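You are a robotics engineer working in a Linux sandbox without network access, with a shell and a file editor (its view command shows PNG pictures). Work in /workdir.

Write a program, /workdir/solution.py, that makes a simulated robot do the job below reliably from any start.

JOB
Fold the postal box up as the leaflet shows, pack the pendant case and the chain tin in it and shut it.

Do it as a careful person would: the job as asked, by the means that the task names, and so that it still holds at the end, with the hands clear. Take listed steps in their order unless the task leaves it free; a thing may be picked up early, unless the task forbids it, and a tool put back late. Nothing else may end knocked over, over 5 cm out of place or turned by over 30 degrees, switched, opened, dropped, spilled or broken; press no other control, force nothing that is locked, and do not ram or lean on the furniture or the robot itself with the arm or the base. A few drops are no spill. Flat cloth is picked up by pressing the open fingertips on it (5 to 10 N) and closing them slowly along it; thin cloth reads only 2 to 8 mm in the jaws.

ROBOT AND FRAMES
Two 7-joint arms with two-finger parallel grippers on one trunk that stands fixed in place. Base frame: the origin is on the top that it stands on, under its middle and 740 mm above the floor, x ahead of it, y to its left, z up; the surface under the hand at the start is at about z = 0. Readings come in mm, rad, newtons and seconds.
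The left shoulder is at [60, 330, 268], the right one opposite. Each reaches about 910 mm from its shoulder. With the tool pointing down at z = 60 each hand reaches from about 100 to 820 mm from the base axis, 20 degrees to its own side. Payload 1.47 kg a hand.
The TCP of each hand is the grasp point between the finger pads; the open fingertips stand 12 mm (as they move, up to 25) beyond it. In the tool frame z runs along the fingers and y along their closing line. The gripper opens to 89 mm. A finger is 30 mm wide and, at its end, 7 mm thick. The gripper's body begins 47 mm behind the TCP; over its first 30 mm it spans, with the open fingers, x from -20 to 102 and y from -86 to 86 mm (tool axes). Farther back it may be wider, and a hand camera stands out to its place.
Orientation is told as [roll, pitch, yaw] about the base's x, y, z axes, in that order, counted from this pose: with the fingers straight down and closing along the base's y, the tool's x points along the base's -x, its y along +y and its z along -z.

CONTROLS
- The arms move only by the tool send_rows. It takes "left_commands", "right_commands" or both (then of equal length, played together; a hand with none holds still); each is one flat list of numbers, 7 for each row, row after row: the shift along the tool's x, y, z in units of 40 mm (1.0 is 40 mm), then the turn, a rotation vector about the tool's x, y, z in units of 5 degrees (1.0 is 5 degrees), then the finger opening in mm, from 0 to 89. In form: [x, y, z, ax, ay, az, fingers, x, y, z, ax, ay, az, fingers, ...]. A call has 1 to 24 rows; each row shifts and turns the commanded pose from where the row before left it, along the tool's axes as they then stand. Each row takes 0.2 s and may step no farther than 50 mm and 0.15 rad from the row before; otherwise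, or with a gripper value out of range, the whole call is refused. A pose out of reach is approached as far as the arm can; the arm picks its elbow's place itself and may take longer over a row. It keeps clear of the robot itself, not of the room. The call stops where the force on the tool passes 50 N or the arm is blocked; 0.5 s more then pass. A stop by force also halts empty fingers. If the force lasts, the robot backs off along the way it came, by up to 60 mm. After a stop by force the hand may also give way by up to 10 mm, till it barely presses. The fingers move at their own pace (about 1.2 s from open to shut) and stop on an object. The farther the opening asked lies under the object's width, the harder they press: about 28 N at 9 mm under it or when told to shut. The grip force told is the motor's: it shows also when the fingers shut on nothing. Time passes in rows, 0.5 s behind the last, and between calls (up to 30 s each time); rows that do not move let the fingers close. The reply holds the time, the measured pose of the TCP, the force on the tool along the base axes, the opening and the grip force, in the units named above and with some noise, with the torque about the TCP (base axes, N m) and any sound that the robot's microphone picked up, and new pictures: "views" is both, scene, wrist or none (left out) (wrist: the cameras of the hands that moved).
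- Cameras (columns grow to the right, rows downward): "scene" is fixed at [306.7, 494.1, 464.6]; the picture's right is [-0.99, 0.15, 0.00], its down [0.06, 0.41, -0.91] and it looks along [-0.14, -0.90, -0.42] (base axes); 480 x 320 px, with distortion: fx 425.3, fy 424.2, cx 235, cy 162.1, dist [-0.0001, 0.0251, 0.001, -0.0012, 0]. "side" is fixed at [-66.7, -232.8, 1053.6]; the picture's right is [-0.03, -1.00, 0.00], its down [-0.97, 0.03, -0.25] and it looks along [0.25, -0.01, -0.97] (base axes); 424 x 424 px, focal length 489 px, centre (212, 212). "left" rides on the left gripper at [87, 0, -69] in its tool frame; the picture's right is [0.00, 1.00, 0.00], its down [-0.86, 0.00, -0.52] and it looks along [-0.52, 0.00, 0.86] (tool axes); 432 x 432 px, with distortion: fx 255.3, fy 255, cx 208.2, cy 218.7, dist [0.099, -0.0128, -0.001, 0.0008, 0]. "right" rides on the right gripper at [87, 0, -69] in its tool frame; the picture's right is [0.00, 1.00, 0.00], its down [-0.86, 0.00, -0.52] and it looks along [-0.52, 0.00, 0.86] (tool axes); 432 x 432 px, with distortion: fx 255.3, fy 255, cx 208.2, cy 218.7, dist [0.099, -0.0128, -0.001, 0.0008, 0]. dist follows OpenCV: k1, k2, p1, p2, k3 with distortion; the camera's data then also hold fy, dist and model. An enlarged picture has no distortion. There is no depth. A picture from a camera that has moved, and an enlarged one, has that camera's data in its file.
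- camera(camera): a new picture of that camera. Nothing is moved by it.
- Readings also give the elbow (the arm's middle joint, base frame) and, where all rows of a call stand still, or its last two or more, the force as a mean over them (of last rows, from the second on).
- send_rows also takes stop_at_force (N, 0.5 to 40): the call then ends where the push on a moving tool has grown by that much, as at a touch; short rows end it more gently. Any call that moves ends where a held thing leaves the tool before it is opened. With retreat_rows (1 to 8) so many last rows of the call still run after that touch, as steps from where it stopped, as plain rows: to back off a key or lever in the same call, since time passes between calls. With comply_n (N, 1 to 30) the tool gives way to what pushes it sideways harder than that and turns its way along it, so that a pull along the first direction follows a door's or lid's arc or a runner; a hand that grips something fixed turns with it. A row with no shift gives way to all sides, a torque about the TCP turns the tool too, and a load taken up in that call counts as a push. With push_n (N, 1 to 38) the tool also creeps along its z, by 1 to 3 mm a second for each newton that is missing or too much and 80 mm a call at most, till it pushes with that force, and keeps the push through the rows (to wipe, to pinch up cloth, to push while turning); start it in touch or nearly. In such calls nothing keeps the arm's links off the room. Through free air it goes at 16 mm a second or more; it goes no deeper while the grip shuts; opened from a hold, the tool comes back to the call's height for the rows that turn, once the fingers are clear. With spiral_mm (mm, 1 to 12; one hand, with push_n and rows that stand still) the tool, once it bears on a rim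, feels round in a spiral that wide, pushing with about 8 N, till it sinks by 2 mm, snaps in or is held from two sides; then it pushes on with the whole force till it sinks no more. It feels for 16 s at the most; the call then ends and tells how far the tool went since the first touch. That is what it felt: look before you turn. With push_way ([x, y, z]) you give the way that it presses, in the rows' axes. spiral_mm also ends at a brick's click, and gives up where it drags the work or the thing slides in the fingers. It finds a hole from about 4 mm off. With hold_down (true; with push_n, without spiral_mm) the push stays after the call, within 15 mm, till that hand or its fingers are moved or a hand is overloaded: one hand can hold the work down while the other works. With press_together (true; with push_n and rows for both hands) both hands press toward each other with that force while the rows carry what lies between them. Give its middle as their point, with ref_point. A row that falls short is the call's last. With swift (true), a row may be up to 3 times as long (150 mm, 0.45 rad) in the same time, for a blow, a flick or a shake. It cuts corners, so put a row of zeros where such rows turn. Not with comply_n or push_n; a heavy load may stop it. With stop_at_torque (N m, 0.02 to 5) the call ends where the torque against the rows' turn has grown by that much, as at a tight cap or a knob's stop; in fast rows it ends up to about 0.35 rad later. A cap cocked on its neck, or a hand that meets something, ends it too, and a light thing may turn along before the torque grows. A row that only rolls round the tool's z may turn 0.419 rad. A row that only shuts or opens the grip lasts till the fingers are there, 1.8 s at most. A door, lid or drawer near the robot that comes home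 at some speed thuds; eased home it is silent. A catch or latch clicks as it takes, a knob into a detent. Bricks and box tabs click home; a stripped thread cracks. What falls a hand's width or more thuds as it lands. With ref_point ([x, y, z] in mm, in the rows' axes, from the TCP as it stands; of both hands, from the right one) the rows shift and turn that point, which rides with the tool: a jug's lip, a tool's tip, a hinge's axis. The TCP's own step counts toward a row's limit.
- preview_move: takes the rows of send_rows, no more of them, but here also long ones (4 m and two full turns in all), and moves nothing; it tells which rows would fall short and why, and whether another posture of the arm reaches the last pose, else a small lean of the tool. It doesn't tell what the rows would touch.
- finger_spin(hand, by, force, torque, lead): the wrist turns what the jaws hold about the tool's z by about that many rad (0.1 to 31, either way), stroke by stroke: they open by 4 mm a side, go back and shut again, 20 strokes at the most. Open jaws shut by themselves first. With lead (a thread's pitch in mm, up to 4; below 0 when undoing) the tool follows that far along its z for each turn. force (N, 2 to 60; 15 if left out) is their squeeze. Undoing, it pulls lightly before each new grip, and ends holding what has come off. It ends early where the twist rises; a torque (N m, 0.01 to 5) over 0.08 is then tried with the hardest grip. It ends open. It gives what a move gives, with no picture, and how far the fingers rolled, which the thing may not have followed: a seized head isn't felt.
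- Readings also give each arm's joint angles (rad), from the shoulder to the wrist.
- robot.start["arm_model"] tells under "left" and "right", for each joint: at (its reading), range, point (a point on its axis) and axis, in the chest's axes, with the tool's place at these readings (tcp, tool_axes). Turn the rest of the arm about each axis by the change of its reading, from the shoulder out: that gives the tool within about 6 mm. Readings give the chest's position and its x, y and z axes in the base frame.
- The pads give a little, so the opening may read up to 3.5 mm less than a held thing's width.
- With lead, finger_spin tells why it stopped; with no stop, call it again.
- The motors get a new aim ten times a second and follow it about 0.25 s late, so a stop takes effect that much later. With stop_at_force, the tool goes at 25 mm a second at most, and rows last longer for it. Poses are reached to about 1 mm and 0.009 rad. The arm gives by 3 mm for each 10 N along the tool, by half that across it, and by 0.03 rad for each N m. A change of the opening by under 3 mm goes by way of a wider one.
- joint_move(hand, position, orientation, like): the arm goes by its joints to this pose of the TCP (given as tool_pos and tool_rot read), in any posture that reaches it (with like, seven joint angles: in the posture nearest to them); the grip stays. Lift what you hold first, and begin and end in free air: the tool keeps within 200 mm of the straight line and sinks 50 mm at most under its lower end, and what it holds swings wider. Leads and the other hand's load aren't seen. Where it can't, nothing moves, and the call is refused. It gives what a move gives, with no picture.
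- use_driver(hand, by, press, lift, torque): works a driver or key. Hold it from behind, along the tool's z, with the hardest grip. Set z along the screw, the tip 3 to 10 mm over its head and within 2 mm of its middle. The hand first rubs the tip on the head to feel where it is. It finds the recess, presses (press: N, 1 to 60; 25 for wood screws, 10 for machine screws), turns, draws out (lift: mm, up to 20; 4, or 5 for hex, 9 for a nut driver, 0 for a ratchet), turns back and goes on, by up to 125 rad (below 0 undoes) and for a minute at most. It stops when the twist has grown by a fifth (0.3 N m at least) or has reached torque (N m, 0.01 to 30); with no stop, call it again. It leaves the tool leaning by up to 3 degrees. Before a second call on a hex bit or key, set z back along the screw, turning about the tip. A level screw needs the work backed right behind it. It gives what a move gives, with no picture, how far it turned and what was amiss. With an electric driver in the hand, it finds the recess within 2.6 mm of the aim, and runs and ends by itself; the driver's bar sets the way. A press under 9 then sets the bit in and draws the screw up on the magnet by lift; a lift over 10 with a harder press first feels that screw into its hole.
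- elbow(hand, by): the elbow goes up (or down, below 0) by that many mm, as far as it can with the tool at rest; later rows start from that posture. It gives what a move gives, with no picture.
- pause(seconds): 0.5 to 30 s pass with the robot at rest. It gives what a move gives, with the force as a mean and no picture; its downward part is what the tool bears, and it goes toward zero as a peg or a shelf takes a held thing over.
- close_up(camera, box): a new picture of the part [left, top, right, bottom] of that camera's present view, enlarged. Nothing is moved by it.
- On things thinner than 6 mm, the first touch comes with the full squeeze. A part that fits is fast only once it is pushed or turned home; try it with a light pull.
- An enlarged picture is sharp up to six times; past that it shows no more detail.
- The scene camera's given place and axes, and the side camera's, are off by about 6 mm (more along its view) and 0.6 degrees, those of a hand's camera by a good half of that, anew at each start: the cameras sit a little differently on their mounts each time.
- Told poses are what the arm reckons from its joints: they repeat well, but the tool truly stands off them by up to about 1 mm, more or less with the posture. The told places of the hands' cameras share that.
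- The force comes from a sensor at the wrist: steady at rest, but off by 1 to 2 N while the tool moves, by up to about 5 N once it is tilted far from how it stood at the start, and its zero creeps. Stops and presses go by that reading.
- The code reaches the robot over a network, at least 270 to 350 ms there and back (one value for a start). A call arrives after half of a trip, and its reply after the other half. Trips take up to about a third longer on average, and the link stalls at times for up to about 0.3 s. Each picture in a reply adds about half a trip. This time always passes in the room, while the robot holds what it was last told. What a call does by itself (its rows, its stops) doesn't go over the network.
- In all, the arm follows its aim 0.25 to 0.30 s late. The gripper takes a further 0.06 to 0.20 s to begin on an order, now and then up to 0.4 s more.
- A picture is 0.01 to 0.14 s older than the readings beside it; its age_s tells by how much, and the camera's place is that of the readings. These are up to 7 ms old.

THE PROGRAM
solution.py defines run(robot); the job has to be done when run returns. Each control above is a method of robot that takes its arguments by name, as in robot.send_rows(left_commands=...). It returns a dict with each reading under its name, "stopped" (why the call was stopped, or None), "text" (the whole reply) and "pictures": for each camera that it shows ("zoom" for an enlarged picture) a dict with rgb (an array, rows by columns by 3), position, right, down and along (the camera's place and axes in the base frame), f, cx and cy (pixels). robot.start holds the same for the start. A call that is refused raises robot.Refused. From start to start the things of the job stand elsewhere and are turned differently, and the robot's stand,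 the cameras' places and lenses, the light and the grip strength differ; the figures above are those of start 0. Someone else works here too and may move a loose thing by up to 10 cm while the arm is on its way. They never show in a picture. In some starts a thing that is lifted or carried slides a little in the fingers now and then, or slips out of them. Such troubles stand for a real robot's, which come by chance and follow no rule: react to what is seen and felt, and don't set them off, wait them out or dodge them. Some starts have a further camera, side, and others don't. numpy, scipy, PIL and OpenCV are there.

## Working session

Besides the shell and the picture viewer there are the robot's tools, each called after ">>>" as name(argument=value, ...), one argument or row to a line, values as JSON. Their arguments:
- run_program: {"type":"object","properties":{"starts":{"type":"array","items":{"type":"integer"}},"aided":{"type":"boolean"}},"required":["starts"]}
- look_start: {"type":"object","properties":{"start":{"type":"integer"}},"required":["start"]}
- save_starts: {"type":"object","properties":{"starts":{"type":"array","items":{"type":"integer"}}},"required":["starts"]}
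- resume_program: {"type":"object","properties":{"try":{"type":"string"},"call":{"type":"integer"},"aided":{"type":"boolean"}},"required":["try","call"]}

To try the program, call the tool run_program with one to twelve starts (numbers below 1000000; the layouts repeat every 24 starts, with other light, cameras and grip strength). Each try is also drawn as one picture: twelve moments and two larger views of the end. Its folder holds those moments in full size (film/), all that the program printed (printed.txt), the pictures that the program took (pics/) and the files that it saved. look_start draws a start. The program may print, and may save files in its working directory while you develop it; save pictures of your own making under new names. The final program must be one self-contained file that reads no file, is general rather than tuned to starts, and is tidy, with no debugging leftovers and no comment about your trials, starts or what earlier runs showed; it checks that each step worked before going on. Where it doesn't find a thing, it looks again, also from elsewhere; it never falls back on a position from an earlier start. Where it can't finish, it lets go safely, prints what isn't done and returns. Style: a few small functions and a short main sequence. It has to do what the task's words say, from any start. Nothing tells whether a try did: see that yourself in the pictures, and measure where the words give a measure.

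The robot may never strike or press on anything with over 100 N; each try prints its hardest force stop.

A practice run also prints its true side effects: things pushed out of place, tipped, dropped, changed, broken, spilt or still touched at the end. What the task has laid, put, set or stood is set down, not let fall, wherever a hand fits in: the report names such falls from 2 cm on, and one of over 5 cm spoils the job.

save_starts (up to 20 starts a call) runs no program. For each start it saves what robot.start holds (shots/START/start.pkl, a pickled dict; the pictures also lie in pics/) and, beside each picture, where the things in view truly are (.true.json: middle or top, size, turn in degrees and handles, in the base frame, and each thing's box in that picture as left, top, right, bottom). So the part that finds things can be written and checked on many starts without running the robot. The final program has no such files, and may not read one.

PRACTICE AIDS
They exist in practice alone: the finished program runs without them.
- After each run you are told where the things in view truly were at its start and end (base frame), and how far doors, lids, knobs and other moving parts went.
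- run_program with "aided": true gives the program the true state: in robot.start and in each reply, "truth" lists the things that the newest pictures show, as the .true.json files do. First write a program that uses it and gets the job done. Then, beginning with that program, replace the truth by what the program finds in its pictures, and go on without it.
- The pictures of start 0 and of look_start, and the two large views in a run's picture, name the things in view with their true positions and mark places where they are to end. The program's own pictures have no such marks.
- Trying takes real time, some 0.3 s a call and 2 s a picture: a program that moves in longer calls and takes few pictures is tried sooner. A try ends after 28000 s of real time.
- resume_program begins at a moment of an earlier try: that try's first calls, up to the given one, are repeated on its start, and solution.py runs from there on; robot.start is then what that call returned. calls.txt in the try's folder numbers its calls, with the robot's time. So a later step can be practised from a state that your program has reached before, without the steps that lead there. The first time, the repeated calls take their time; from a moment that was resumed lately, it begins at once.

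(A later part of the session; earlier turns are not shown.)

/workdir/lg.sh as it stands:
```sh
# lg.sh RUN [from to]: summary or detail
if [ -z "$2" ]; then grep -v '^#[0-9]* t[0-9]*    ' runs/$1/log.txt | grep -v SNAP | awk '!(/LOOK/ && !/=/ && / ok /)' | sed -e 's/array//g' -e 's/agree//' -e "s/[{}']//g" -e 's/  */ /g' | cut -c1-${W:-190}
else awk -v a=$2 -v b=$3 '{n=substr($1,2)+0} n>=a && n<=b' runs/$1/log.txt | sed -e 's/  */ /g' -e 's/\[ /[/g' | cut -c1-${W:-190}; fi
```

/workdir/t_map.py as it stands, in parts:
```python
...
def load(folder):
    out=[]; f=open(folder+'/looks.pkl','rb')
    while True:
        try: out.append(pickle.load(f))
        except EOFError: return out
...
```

```bash
cd /workdir; for s in 1 7 14 17 19; do echo == $s; ./lg.sh 036_start$s | grep -E '!!|FAIL|=' | grep -v END | cut -c1-170; grep -B2 'ACT shut_lid' runs/036_start$s/log.txt | grep LOOK; done
```

```text
== 1
#57 t115 LOOK 2 ok [161.6 184.4 -79.3] err [ 0.5 -1.3 -0. ] 199 16 rs=89/91 rfe=-28/-29 rbe=-29/-29
#95 t201 LOOK 2 ok [259.7 205.4 3.1] err [-1.1 0.1 -0. ] 185 1 ls=90/92 lfe=-32/-32 lbe=-28/-29
#116 t242 LOOK 2 ok [259.8 205.4 2.9] err [-0.3 -0.2 -0.1] 125 10 rfe=85/86
#137 t277 LOOK 2 ok [258.3 205.6 2.9] err [-1. 0.1 -0.1] 139 0 rbe=85/86
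#173 t350 LOOK 2 ok [256. 346.6 190.7] err [0.7 0. 0.1] 117 2 lbe=85/87
#194 t385 LOOK 2 ok [254.6 346. 190.5] err [ 0.8 0.5 -0.1] 109 9 lfe=85/86
#217 t428 LOOK 2 ok [255.2 345.2 190.3] err [ 0.3 1.2 -0.1] 215 5 fw=42/43 wt=13/10 iw=0/1
#260 t514 LOOK 2 ok [292. 387.9 190.7] err [ 0.5 -2.8 0.1] 180 20 fw=94/90 wt=90/94 iw=90/86
#280 t548 LOOK 2 ok [293.1 384.3 190.4] err [ 0. 0.9 -0.3] 150 3 flap=43/44
#303 t594 LOOK 2 ok [293.1 384.6 190.2] err [-0.1 0.6 -0.3] 157 1 rw=91/96
#307 t610 LOOK 2 FAIL [293.1 384.6 190.2] err [nan nan nan] 
#345 t677 LOOK 2 ok [294.6 284.5 512.6] err [-0.5 -0.5 -0.2] 130 1 lw=89/97
#382 t757 LOOK 2 ok [314.4 102.7 723.2] err [-0.2 -4.4 0.1] 182 14 wt=80/92 bw=26/29 flap=55/44
#465 t903 LOOK 2 ok [314.1 104.3 722.8] err [ 0.1 -0.4 -0.4] 253 4 wt=75/94 bw=87/87 lid=90/91 flap=90/88 rfe=78/90
#470 t912 LOOK 2 FAIL [314.1 104.3 722.8] err [nan nan nan] 
#483 t932 LOOK 2 FAIL [307.7 103.4 722.8] err [nan nan nan] wt=75/94 lid=96/93
#488 t938 LOOK 2 ok [307.1 104.1 722.8] err [-6.5 -0.4 0.2] 272 9 wt=75/94 lid=93/93
#442 t857 LOOK 2 ok [313.2 108.1 723. ] err [-1.2  0.9 -0.1] agree 112 3 
== 7
#36 t78 LOOK 2 ok [184.2 139.5 -53.5] err [-0.1 -1.7 0. ] 220 4 rs=93/92 rfe=-33/-33 rbe=-33/-33
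#71 t159 LOOK 2 ok [263.9 181.7 -1.4] err [-0.2 -1.7 0.1] 158 3 ls=88/91 lfe=-32/-31 lbe=-28/-31
#92 t199 LOOK 2 ok [261.3 181.7 -1.3] err [-0.5 -1.6 0.2] 142 9 rfe=85/87
#113 t232 LOOK 2 ok [260.4 182.1 -1.3] err [-0.4 -1.1 0.2] 171 0 rbe=85/86
#148 t305 LOOK 2 ok [217.2 224.8 127. ] err [0.9 2. 0.4] 118 12 lbe=85/86
#169 t340 LOOK 2 ok [217.5 223.7 126.8] err [-0.2 2.3 0.1] 108 7 lfe=85/86
#193 t384 LOOK 2 ok [216.1 221.8 126.3] err [-0.3 3.4 0.1] 136 12 fw=42/44 wt=14/15 iw=5/4
#251 t497 LOOK 2 ok [354.2 106.5 194.1] err [ 1.2 -2.5 0.4] 152 2 fw=94/90 wt=90/95 iw=90/84
#271 t534 LOOK 2 ok [354.9 102.9 193.7] err [1.4 1.1 0. ] 154 1 flap=45/44
#293 t576 LOOK 2 ok [354.9 103.8 193.7] err [1.1 0.9 0.2] 223 4 lw=90/98
#315 t617 LOOK 2 ok [354. 105.3 193.7] err [ 1. -0.6 0.2] 118 4 wt=74/95 rw=90/97
#352 t694 LOOK 2 ok [334.7 25. 546.1] err [-0.5 0.1 -0.6] 161 2 wt=78/93 bw=29/30
#429 t828 LOOK 2 ok [335.4 26.9 546.8] err [-0.6 1.2 -0. ] 269 1 wt=65/94 bw=87/88 lid=91/91 flap=90/88
#440 t843 LOOK 2 ok [333.3 27.8 546.9] err [1.1 0.8 0. ] 136 23 wt=65/94 lid=83/93
#440 t843 !! Short the lid is not folded far enough
#452 t855 LOOK 2 ok [332.9 28.3 547.1] err [1.2 0.8 0.1] 140 15 wt=65/94 lid=86/93
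#407 t784 LOOK 2 ok [333.9  24.2 546.8] err [0.8 1.  0. ] agree 191 13 
== 14
#35 t83 LOOK 2 ok [248.6 96.5 55.6] err [ 0.9 -0. -0.1] 193 2 rs=93/92 rfe=-33/-33 rbe=-31/-33
#71 t168 LOOK 2 ok [267.9 17.1 92.5] err [ 0.1 -0.7 -0. ] 196 2 ls=92/91 lfe=-29/-31 lbe=-31/-31
#92 t209 LOOK 2 ok [268.7 15.1 92.2] err [-1. -1.2 -0.1] 221 11 lbe=85/84
#115 t250 LOOK 2 ok [266.8 17.5 92. ] err [ 0.5 0.2 -0.2] 177 4 rbe=85/85
#138 t290 LOOK 2 ok [268.4 17.9 91.6] err [ 0.2 -1. -0.2] 132 15 lfe=85/85
#160 t330 LOOK 2 ok [265.8 18.1 91.4] err [ 0.4 0.7 -0.3] 177 12 rfe=85/84
#199 t412 LOOK 2 ok [328. 58.4 361.3] err [ 1. 0.3 -0.1] 152 2 fw=43/43 wt=10/6 iw=-0/6
#229 t467 LOOK 2 ok [327.8 56.2 360.8] err [ 1.6 -0.2 -0.2] 106 1 fw=90/90 wt=90/93 iw=90/86
#249 t503 LOOK 2 ok [325.1 56.4 360.7] err [-1.2 0.1 -0.4] 176 2 flap=45/45
#285 t585 LOOK 2 ok [165. 17.7 637.3] err [-2.2 1.4 -0.8] 132 7 rw=90/95
#307 t626 LOOK 2 ok [164.1 16.2 637.8] err [-0.7 0. -0.3] 125 1 lw=90/96
#343 t702 LOOK 2 ok [303.7 95.2 719.2] err [-1.4 -1. -0.8] 165 10 bw=27/29
#359 t733 LOOK 2 FAIL [303.7 95.2 719.2] err [nan nan nan] 
#390 t793 LOOK 2 FAIL [306.1 91.5 719.6] err [nan nan nan] 
#402 t814 LOOK 2 FAIL [306.5 92.6 719.5] err [nan nan nan] 
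#411 t833 LOOK 2 FAIL [306.7 92.4 719.5] err [nan nan nan] 
#443 t896 LOOK 2 ok [305.2 88.9 719.3] err [-0.2 0.2 -0.3] 282 8 bw=87/87 lid=90/91 flap=42/88
#443 t896 !! Short the flap is not folded far enough
#472 t952 LOOK 2 ok [306. 86.5 719. ] err [ 1. 0.1 -0.2] 265 0 wt=74/94 bw=87/87 lid=90/91 flap=90/87
#484 t969 LOOK 2 ok [305. 81.1 719.3] err [-0.1 -5.1 -0. ] 172 45 wt=74/93 lid=89/93
#450 t906 LOOK 2 ok [304.8  88.6 719.1] err [-0.6  0.  -0.5] agree 338 2 
== 17
#36 t75 LOOK 2 ok [178.8 120.4 -61. ] err [ 0.3 1.3 -0.2] 217 22 rs=93/92 rfe=-32/-32 rbe=-31/-32
#74 t171 LOOK 2 ok [301.1 40.9 88.6] err [ 0.6 -1.5 -0.3] 193 2 ls=92/91 lfe=-29/-30 lbe=-31/-30
#95 t210 LOOK 2 ok [300.3 40.5 88.4] err [-0. -1. -0.4] 158 12 lbe=85/84
#116 t249 LOOK 2 ok [300. 41. 88.3] err [ 0. -0.6 -0.2] 166 22 lfe=85/83
#138 t288 LOOK 2 ok [298.4 39.4 88.2] err [-1.1 1.1 -0.2] 138 9 rbe=85/86
#159 t326 LOOK 2 ok [299.6 41.2 88. ] err [ 0.4 -0.2 -0.4] 143 20 rfe=85/83
#198 t411 LOOK 2 ok [300. 339.7 185.3] err [-0.9 1.4 -0. ] 209 4 fw=42/43 wt=12/10 iw=1/1
#228 t470 LOOK 2 ok [298.7 337.5 185.1] err [-1.1 2.4 -0.3] 126 1 fw=87/90 wt=90/95 iw=90/84
#248 t506 LOOK 2 ok [299.4 339.8 185.2] err [-2.2 0.5 -0.2] 150 2 flap=44/44
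#272 t553 LOOK 2 ok [296.9 339.4 185.6] err [-0.2 0.7 0.3] 170 2 rw=91/96
#277 t577 LOOK 2 FAIL [296.9 339.4 185.6] err [nan nan nan] 
#293 t605 LOOK 2 FAIL [298.7 339.8 185.3] err [nan nan nan] 
#320 t659 LOOK 2 ok [398.3 199. 455.5] err [-0.3 -1.3 -0.3] 143 3 lw=97/96
#343 t703 LOOK 2 ok [395.2 198.9 455.7] err [-0.1 -0.1 0.2] 159 4 bw=29/30
#369 t754 LOOK 2 FAIL [395.2 198.9 455.7] err [nan nan nan] 
#374 t762 LOOK 2 FAIL [395.2 198.9 455.7] err [nan nan nan] 
#453 t911 LOOK 2 ok [377.6 193.3 732.5] err [ 1.6 -0. -0.3] 272 4 bw=87/87 lid=90/91 flap=90/88 lfe=78/90
#465 t928 LOOK 2 ok [377.4 192.3 732.5] err [ 1.3 -1. -0.3] 151 9 lid=91/93 lfe=78/90
#431 t866 LOOK 2 ok [376.  196.9 732.6] err [ 0.4 -2.6 -0.4] agree 118 6 
== 19
#81 t160 LOOK 2 ok [ 249.4 -113.4 28.7] err [-1.6 -1.5 0.2] 185 5 rs=94/93 rfe=-35/-35 rbe=-33/-35
#118 t253 LOOK 2 ok [308.6 5.8 88.5] err [-2. -0.9 -0.1] 219 6 ls=92/91 lfe=-28/-28 lbe=-28/-28
#138 t290 LOOK 2 ok [306.8 3.9 88.7] err [-1.8 -0.1 0. ] 137 19 lfe=85/84
#159 t327 LOOK 2 ok [306.7 7.9 89.1] err [1.4 0.2 0.4] 204 32 rbe=85/85
#182 t369 LOOK 2 ok [306.9 6.5 88.6] err [-0.1 0.4 -0.2] 222 12 lbe=85/83
#203 t405 LOOK 2 ok [306.1 7. 88.5] err [0.3 0.3 0. ] 165 21 rfe=85/85
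#227 t453 LOOK 2 ok [305.4 7.2 88.5] err [ 0.3 1.4 -0. ] 182 11 fw=42/43 wt=10/10 iw=1/1
#271 t554 LOOK 2 ok [ 363.3 -139.7 343. ] err [ 1.3 -3.7 -0.6] 161 3 fw=93/90 wt=90/92 iw=90/87
#295 t604 LOOK 2 ok [ 362.8 -136.1 343.5] err [-0.1 -0.4 0.1] 122 0 rw=100/97
#317 t645 LOOK 2 ok [ 363.9 -137.1 343.6] err [2. 0.1 0.1] 140 2 lw=90/95
#338 t685 LOOK 2 ok [ 361.9 -138.2 343.4] err [ 0.4 -1.6 -0.2] 101 5 flap=45/44
#343 t694 LOOK 2 FAIL [ 361.9 -138.2 343.4] err [nan nan nan] 
#368 t738 LOOK 2 FAIL [ 361.2 -141.5 343.7] err [nan nan nan] bw=0/nan
#374 t747 LOOK 2 ok [ 363.4 -137.6 343.1] err [ 0.8 -2.1 -0.4] 107 2 bw=32/30
#467 t936 LOOK 2 ok [ 324.8 -132.5 530.9] err [-1.8 0.3 -0.3] 245 1 wt=64/92 bw=87/87 lid=90/91 flap=90/88 rfe=79/90 lfe=79/90
#478 t950 LOOK 2 ok [ 325.2 -132.4 530.6] err [-2.1 0.7 -0.5] 122 9 wt=64/92 lid=85/93 rfe=79/90
#445 t889 LOOK 2 ok [ 325.3 -136.8  530.7] err [-2.1  2.5 -0.7] agree 181 7 
```

View /workdir/runs/036_start19/film.png

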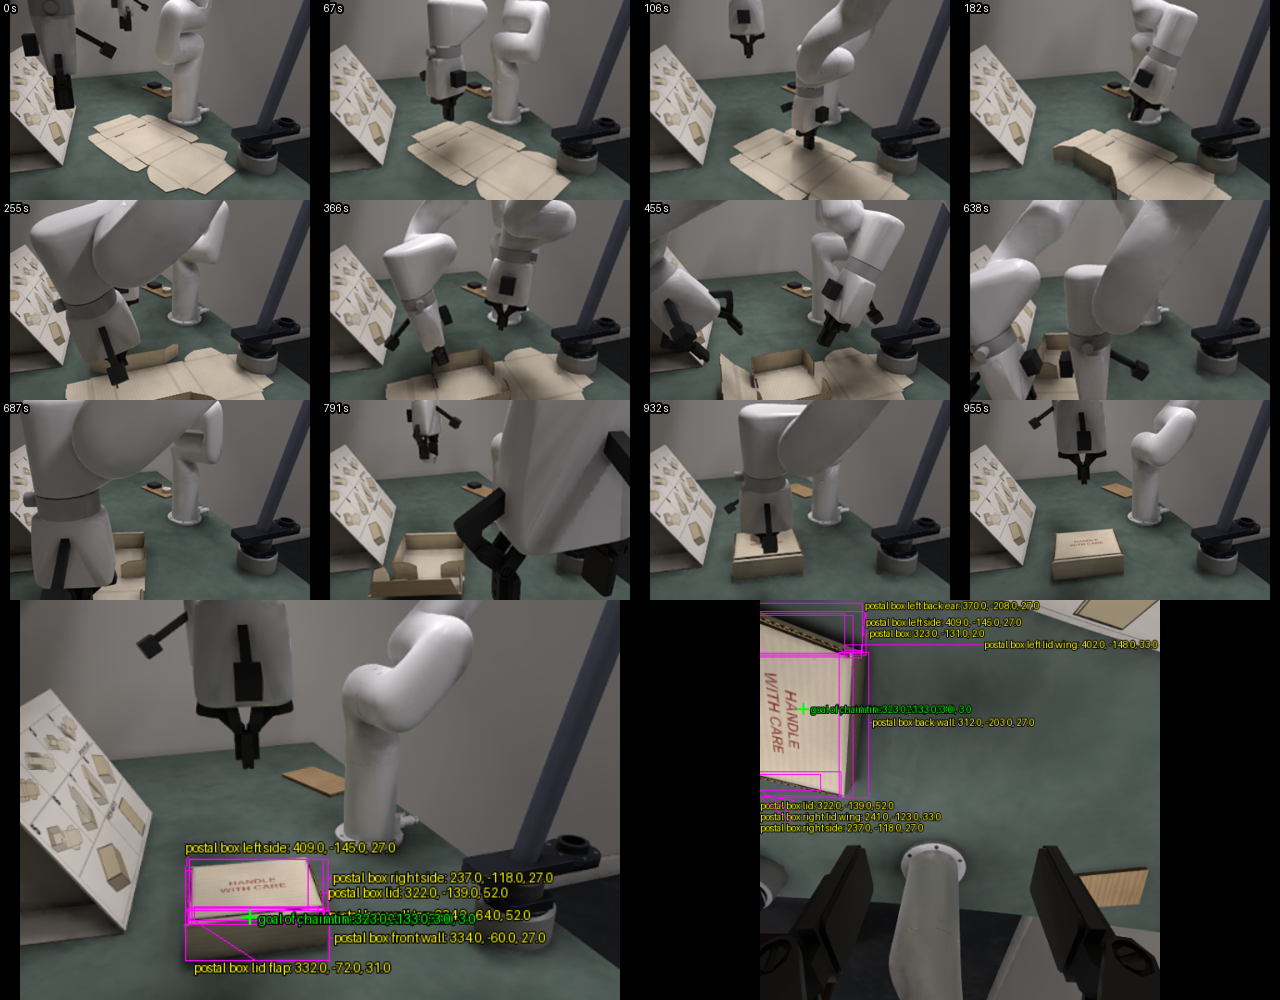

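```bash
cd /workdir; ls v | head -80; cat ed.py; cat sv.py
```

```text
leaf.png
ortho.png
plan.txt
room.png
s.png
scenes0.png
scenes1.png
sides.png
t.png
def sub(f,a,b):
    f='/workdir/src/'+f+'.py' if '.' not in f else f
    t=open(f).read(); assert t.count(a)==1,(f,t.count(a),a); open(f,'w').write(t.replace(a,b))
def between(f,a,b,new):
    f='/workdir/src/'+f+'.py' if '.' not in f else f
    t=open(f).read(); assert t.count(a)==1,(f,t.count(a),a); i=t.index(a); j=t.index(b,i+1) if b else len(t); open(f,'w').write(t[:i]+new+t[j:])
import pickle,glob,numpy as np,cv2
def survey(s):
    f=sorted(glob.glob(f'/workdir/runs/*_start{s}/survey.pkl'))[-1]
    return pickle.load(open(f,'rb'))
def pics(log): return [(k,p,r) for r in log for k,p in r['pictures'].items()]
def show(ims,cols,w=None,out='v/s.png'):
    if w: ims=[cv2.resize(i,(w,int(i.shape[0]*w/i.shape[1])),interpolation=cv2.INTER_AREA) for i in ims]
    H=max(i.shape[0] for i in ims); W=max(i.shape[1] for i in ims)
    S=np.zeros((H*-(-len(ims)//cols),W*cols,3),np.uint8)
    for k,i in enumerate(ims): S[k//cols*H:k//cols*H+i.shape[0],k%cols*W:k%cols*W+i.shape[1]]=i if i.ndim==3 else i[...,None]
    cv2.imwrite('/workdir/'+out,S[...,::-1])
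```

View /workdir/v/leaf.png

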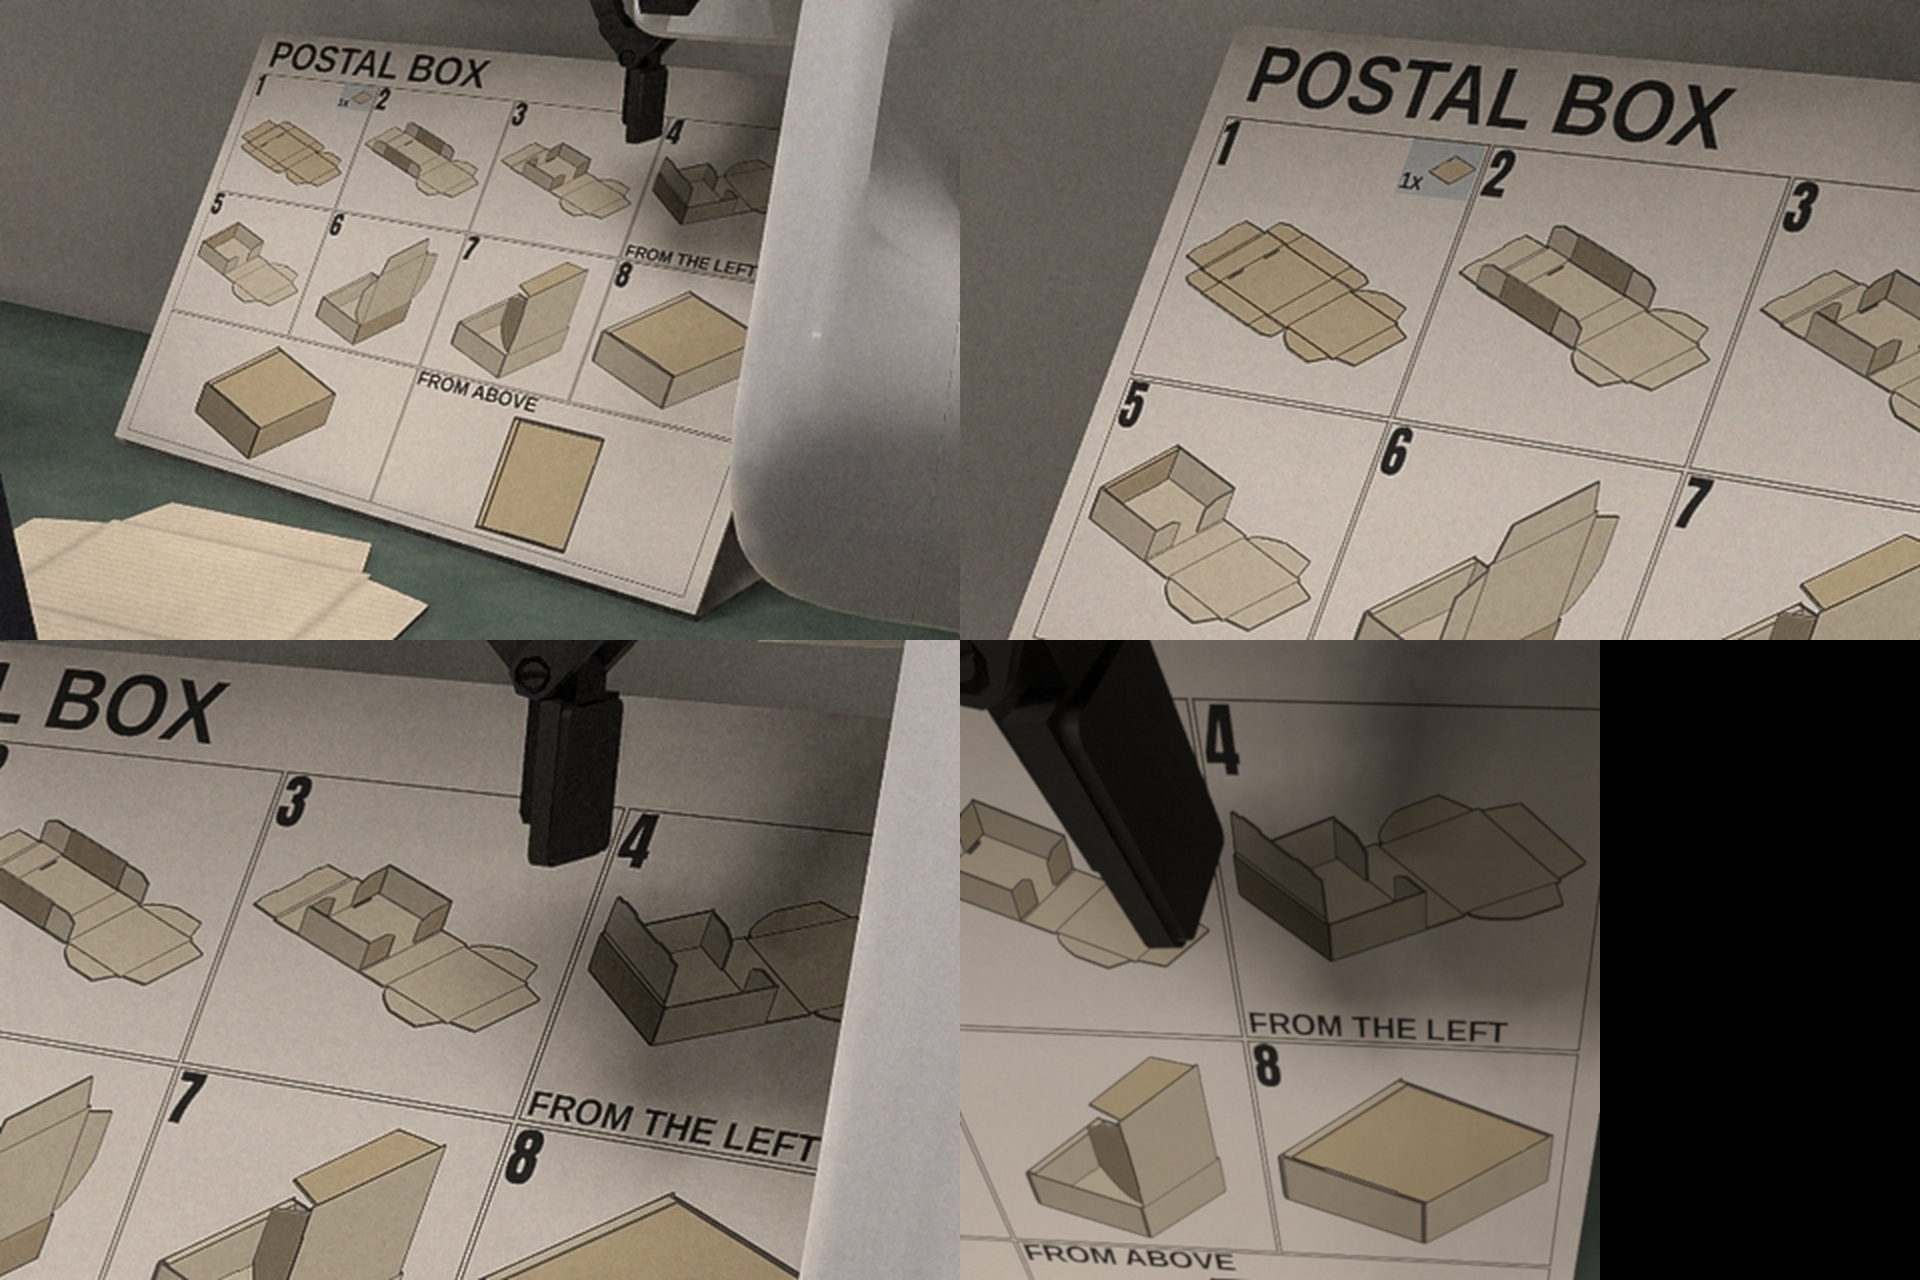

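```bash
cd /workdir; W=200 ./lg.sh 036_start3 483 495; echo; W=200 ./lg.sh 036_start19 445 478; python3 - <<'E'
import pickle,glob
for f in sorted(glob.glob('runs/036_*/looks.pkl')):
    h=open(f,'rb'); L=[]
    while 1:
        try: L.append(pickle.load(h))
        except EOFError: break
    for l in L:
        if 'true' in l and l['unsure'] and 'back wall' in l['unsure'] and len(l['unsure'])==1: print(f,{k:v for k,v in l['true'][1].items()})
E
```

```text
#483 t915 jo r [0.1 -55.6 114.7] F[0.7 0.5 0. ] g0.0 e0 
#483 t915 ACT shut_lid {} left {'flip': 0}
#484 t916 se r [0.1 -55.6 115. ] F[0.6 0.6 0. ] g0.0 e0 
#485 t918 se r [0.9 -55.2 71.8] F[0.7 0.6 0. ] g0.0 e1 
#486 t920 se r [-2.6 -56.3 56.7] F[0.6 -0.5 9.2] g0.0 e5 
#487 t921 se r [-2.5 -56.9 55.8] F[1. -2.3 20.5] g0.0 e12 
#488 t922 se l [0.4 323.5 215.2] F[0.2 -0.5 0.1] g80.1 e1 r [-2.4 -56.8 55.7] F[2. -2.4 20.4] g0.0 e12 
#489 t927 se l [0.5 255.5 45.7] F[-0. -0.5 -0.1] g80.1 e1 r [-2.5 -56.9 55.4] F[2.3 -2. 19.6] g0.0 e11 
#490 t932 se l [0.6 67.9 127. ] F[0.6 1.9 2. ] g82.4 e1 q3=0.5 r [-2.7 -57.2 55.1] F[1.3 -3.2 19.8] g0.0 e11 
#491 t934 se l [4. 58. 124.6] F[-1.7 1.3 4.6] g82.4 e40 q3=0.5 STOP stopped in row 6 (left hand): the force on the tool passed its limit at 55 N (the readings are from after the 
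#491 t934 !! Upset stopped in row 6 (left hand): the force on the tool passed its limit at 55 N (the readings are from after the stop); the commanded pose is now the measured one
#492 t936 se r [-2.3 -58.5 113.4] F[1.3 0.4 -0.2] g0.0 e2 
#495 t936 LOOK 2 ok [329.1 46.8 362.1] err [2. -2.9 -0.3] agree 67 33 fw=104/89 wt=48/92 bw=47/49 lid=69/67 flap=11/55
#495 t936 SNAP ['lid']

#445 t889 LOOK 2 ok [325.3 -136.8 530.7] err [-2.1 2.5 -0.7] agree 181 7 
#445 t889 ACT shut_lid {} right {'flip': 180}
#446 t892 se l [-0.4 -55.3 115.2] F[0.8 0.2 1. ] g0.0 e1 
#447 t893 se l [-0.5 -55.8 71.9] F[0.5 -0. 1.1] g0.0 e1 
#448 t895 se l [0.6 -54.7 62.1] F[0.8 -0.6 20.2] g0.0 e13 
#449 t897 se l [0.6 -54.7 62.1] F[0.9 -0.6 20.3] g0.0 e13 r [-0.1 324.2 214.8] F[-0. 0.7 0.8] g80.3 e0 
#450 t900 se l [0.6 -54.7 62.1] F[0.7 -0.6 20.4] g0.0 e13 r [0. 255.4 45.3] F[0.1 0.9 0.8] g80.3 e1 
#451 t906 se l [0.7 -55.1 61.9] F[0.8 -1.6 20.8] g0.0 e13 r [-0.1 66.3 125.3] F[-0.4 2. 1. ] g80.3 e1 q3=0.4 
#452 t909 se l [0.5 -54.4 61.9] F[0.6 -0.6 20. ] g0.0 e13 r [-0.4 41.9 88. ] F[-0.4 1.2 2.2] g80.6 e1 q3=0.5 
#453 t913 se l [0.2 -132.7 115.3] F[0.9 -0.3 0.8] g0.0 e1 
#454 t915 se r [0.3 41.4 58.3] F[0.6 -0. 2.3] g80.6 e1 q3=0.6 
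#455 t917 se l [-0.1 -96.7 101.4] F[0.6 -0.5 1.2] g0.0 e1 
#456 t920 se l [0.6 -81.4 74.7] F[0.4 -2.6 1.9] g0.0 e0 
#457 t922 se l [0.1 -68.6 70.4] F[-0.4 -3.6 1.8] g0.0 e0 r [0.5 41.3 57.6] F[0.5 3.2 0.8] g80.3 e1 q3=0.6 
#458 t924 se l [0.5 -69.1 64.1] F[0.2 -2.9 1.8] g0.0 e1 r [0.2 39.6 54. ] F[-0.2 2.7 1. ] g80.3 e1 q3=0.6 
#459 t925 se l [1.2 -73.4 62.5] F[0.6 -3.2 0.6] g0.0 e2 r [0.3 37.3 52.6] F[-0.3 4.6 3. ] g81.3 e2 q3=0.7 
#460 t927 se l [0.4 -81.1 64.5] F[0.5 -0.3 0.7] g0.0 e14 r [0.6 36.6 51.1] F[0.4 0.5 1. ] g79.7 e2 q3=0.8 STOP stopped in row 5 (right hand): the held thing left the tool; the commanded pose is now th
#461 t928 se l [-0.9 -95.7 66. ] F[0.6 -0. 0.5] g0.0 e1 r [0.6 38.1 50.4] F[1. -0.2 4.2] g80.3 e1 q3=0.8 
#462 t930 se l [0.1 -125.7 110.8] F[0.7 0. 0.3] g0.0 e1 
#463 t932 se r [0.8 35.5 43.2] F[-0.1 -0.9 2. ] g80.3 e0 q3=0.9 
#464 t936 se r [-0.3 59. 119.5] F[-0.2 0.4 0.4] g79.7 e1 q3=0.7 
#467 t936 LOOK 2 ok [324.8 -132.5 530.9] err [-1.8 0.3 -0.3] agree 245 1 wt=64/92 bw=87/87 lid=90/91 flap=90/88 rfe=79/90 lfe=79/90
#467 t936 SNAP ["lid's edge"]
#468 t940 jo r [-31.2 195.2 258. ] F[-0.4 -0.2 -0.3] g79.7 e1 
#469 t941 jo l [0.1 -60. 115.3] F[0.6 -0.1 0.2] g0.0 e0 
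#471 t941 LOOK 2 ok [324.5 -133.2 530.9] err [-1.5 1.2 -0.2] agree 131 3 
#471 t941 ACT press_lid {} left {'camera': -90}
#472 t943 se l [-0. -59.7 115.2] F[0.4 -0.2 0.2] g0.0 e0 
#473 t945 se l [0. -60.1 76.3] F[0.8 0.3 0.3] g0.0 e0 
#474 t948 se l [0.4 -60. 53.5] F[0.8 0.1 15.8] g0.0 e10 
#475 t950 se l [0.3 -59.8 114.6] F[0.4 -0.2 -0.1] g0.0 e1 
#478 t950 LOOK 2 ok [325.2 -132.4 530.6] err [-2.1 0.7 -0.5] agree 122 9 wt=64/92 lid=85/93 rfe=79/90
runs/036_start1/looks.pkl {'left side': 90.0, 'wall top': 92.2, 'left front ear': 89.6, 'left back ear': 86.7, 'inner wall': 87.0, 'front wall': 89.5, 'right wing': 87.2, 'back wall': 29.3, 'flap': 44.1, 'right front ear': 89.6, 'right back ear': 86.4, 'right side': 89.9}
runs/036_start14/looks.pkl {'left side': 89.5, 'wall top': 93.1, 'left back ear': 84.0, 'left front ear': 89.6, 'inner wall': 86.1, 'right wing': 90.2, 'front wall': 89.5, 'back wall': 28.6, 'flap': 44.5, 'right back ear': 85.0, 'right front ear': 89.6, 'left wing': 95.5}
runs/036_start17/looks.pkl {'right side': 90.3, 'wall top': 94.5, 'right back ear': 85.9, 'right front ear': 89.6, 'inner wall': 84.6, 'left wing': 89.7, 'front wall': 89.5, 'flap': 44.2, 'back wall': 29.6, 'left back ear': 84.5, 'left front ear': 89.6, 'right wing': 95.7}
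runs/036_start19/looks.pkl {'wall top': 92.4, 'inner wall': 86.8, 'front wall': 89.4, 'right front ear': 89.6, 'left front ear': 89.6, 'right wing': 89.3, 'right side': 89.7, 'left side': 89.4, 'flap': 44.1, 'right back ear': 84.6, 'left back ear': 84.0, 'lid': -0.6}
runs/036_start19/looks.pkl {'wall top': 92.4, 'inner wall': 86.8, 'front wall': 89.4, 'right front ear': 89.6, 'left front ear': 89.6, 'right side': 89.7, 'left side': 89.4, 'right back ear': 84.6, 'left back ear': 84.0, 'back wall': 29.5, 'left wing': 95.2, 'right wing': 89.3}
runs/036_start3/looks.pkl {'left side': 89.7, 'wall top': 92.9, 'left front ear': 89.6, 'left back ear': 84.4, 'inner wall': 86.3, 'front wall': 89.5, 'right wing': 85.9, 'back wall': 29.0, 'flap': 43.6, 'right front ear': 89.6, 'right back ear': 87.1, 'right side': 89.9}
runs/036_start7/looks.pkl {'right side': 90.0, 'wall top': 93.1, 'right back ear': 86.2, 'right front ear': 89.6, 'inner wall': 86.1, 'left wing': 89.7, 'front wall': 89.5, 'back wall': 29.9, 'flap': 44.0, 'left back ear': 85.6, 'left front ear': 89.6, 'right wing': 97.1}
```

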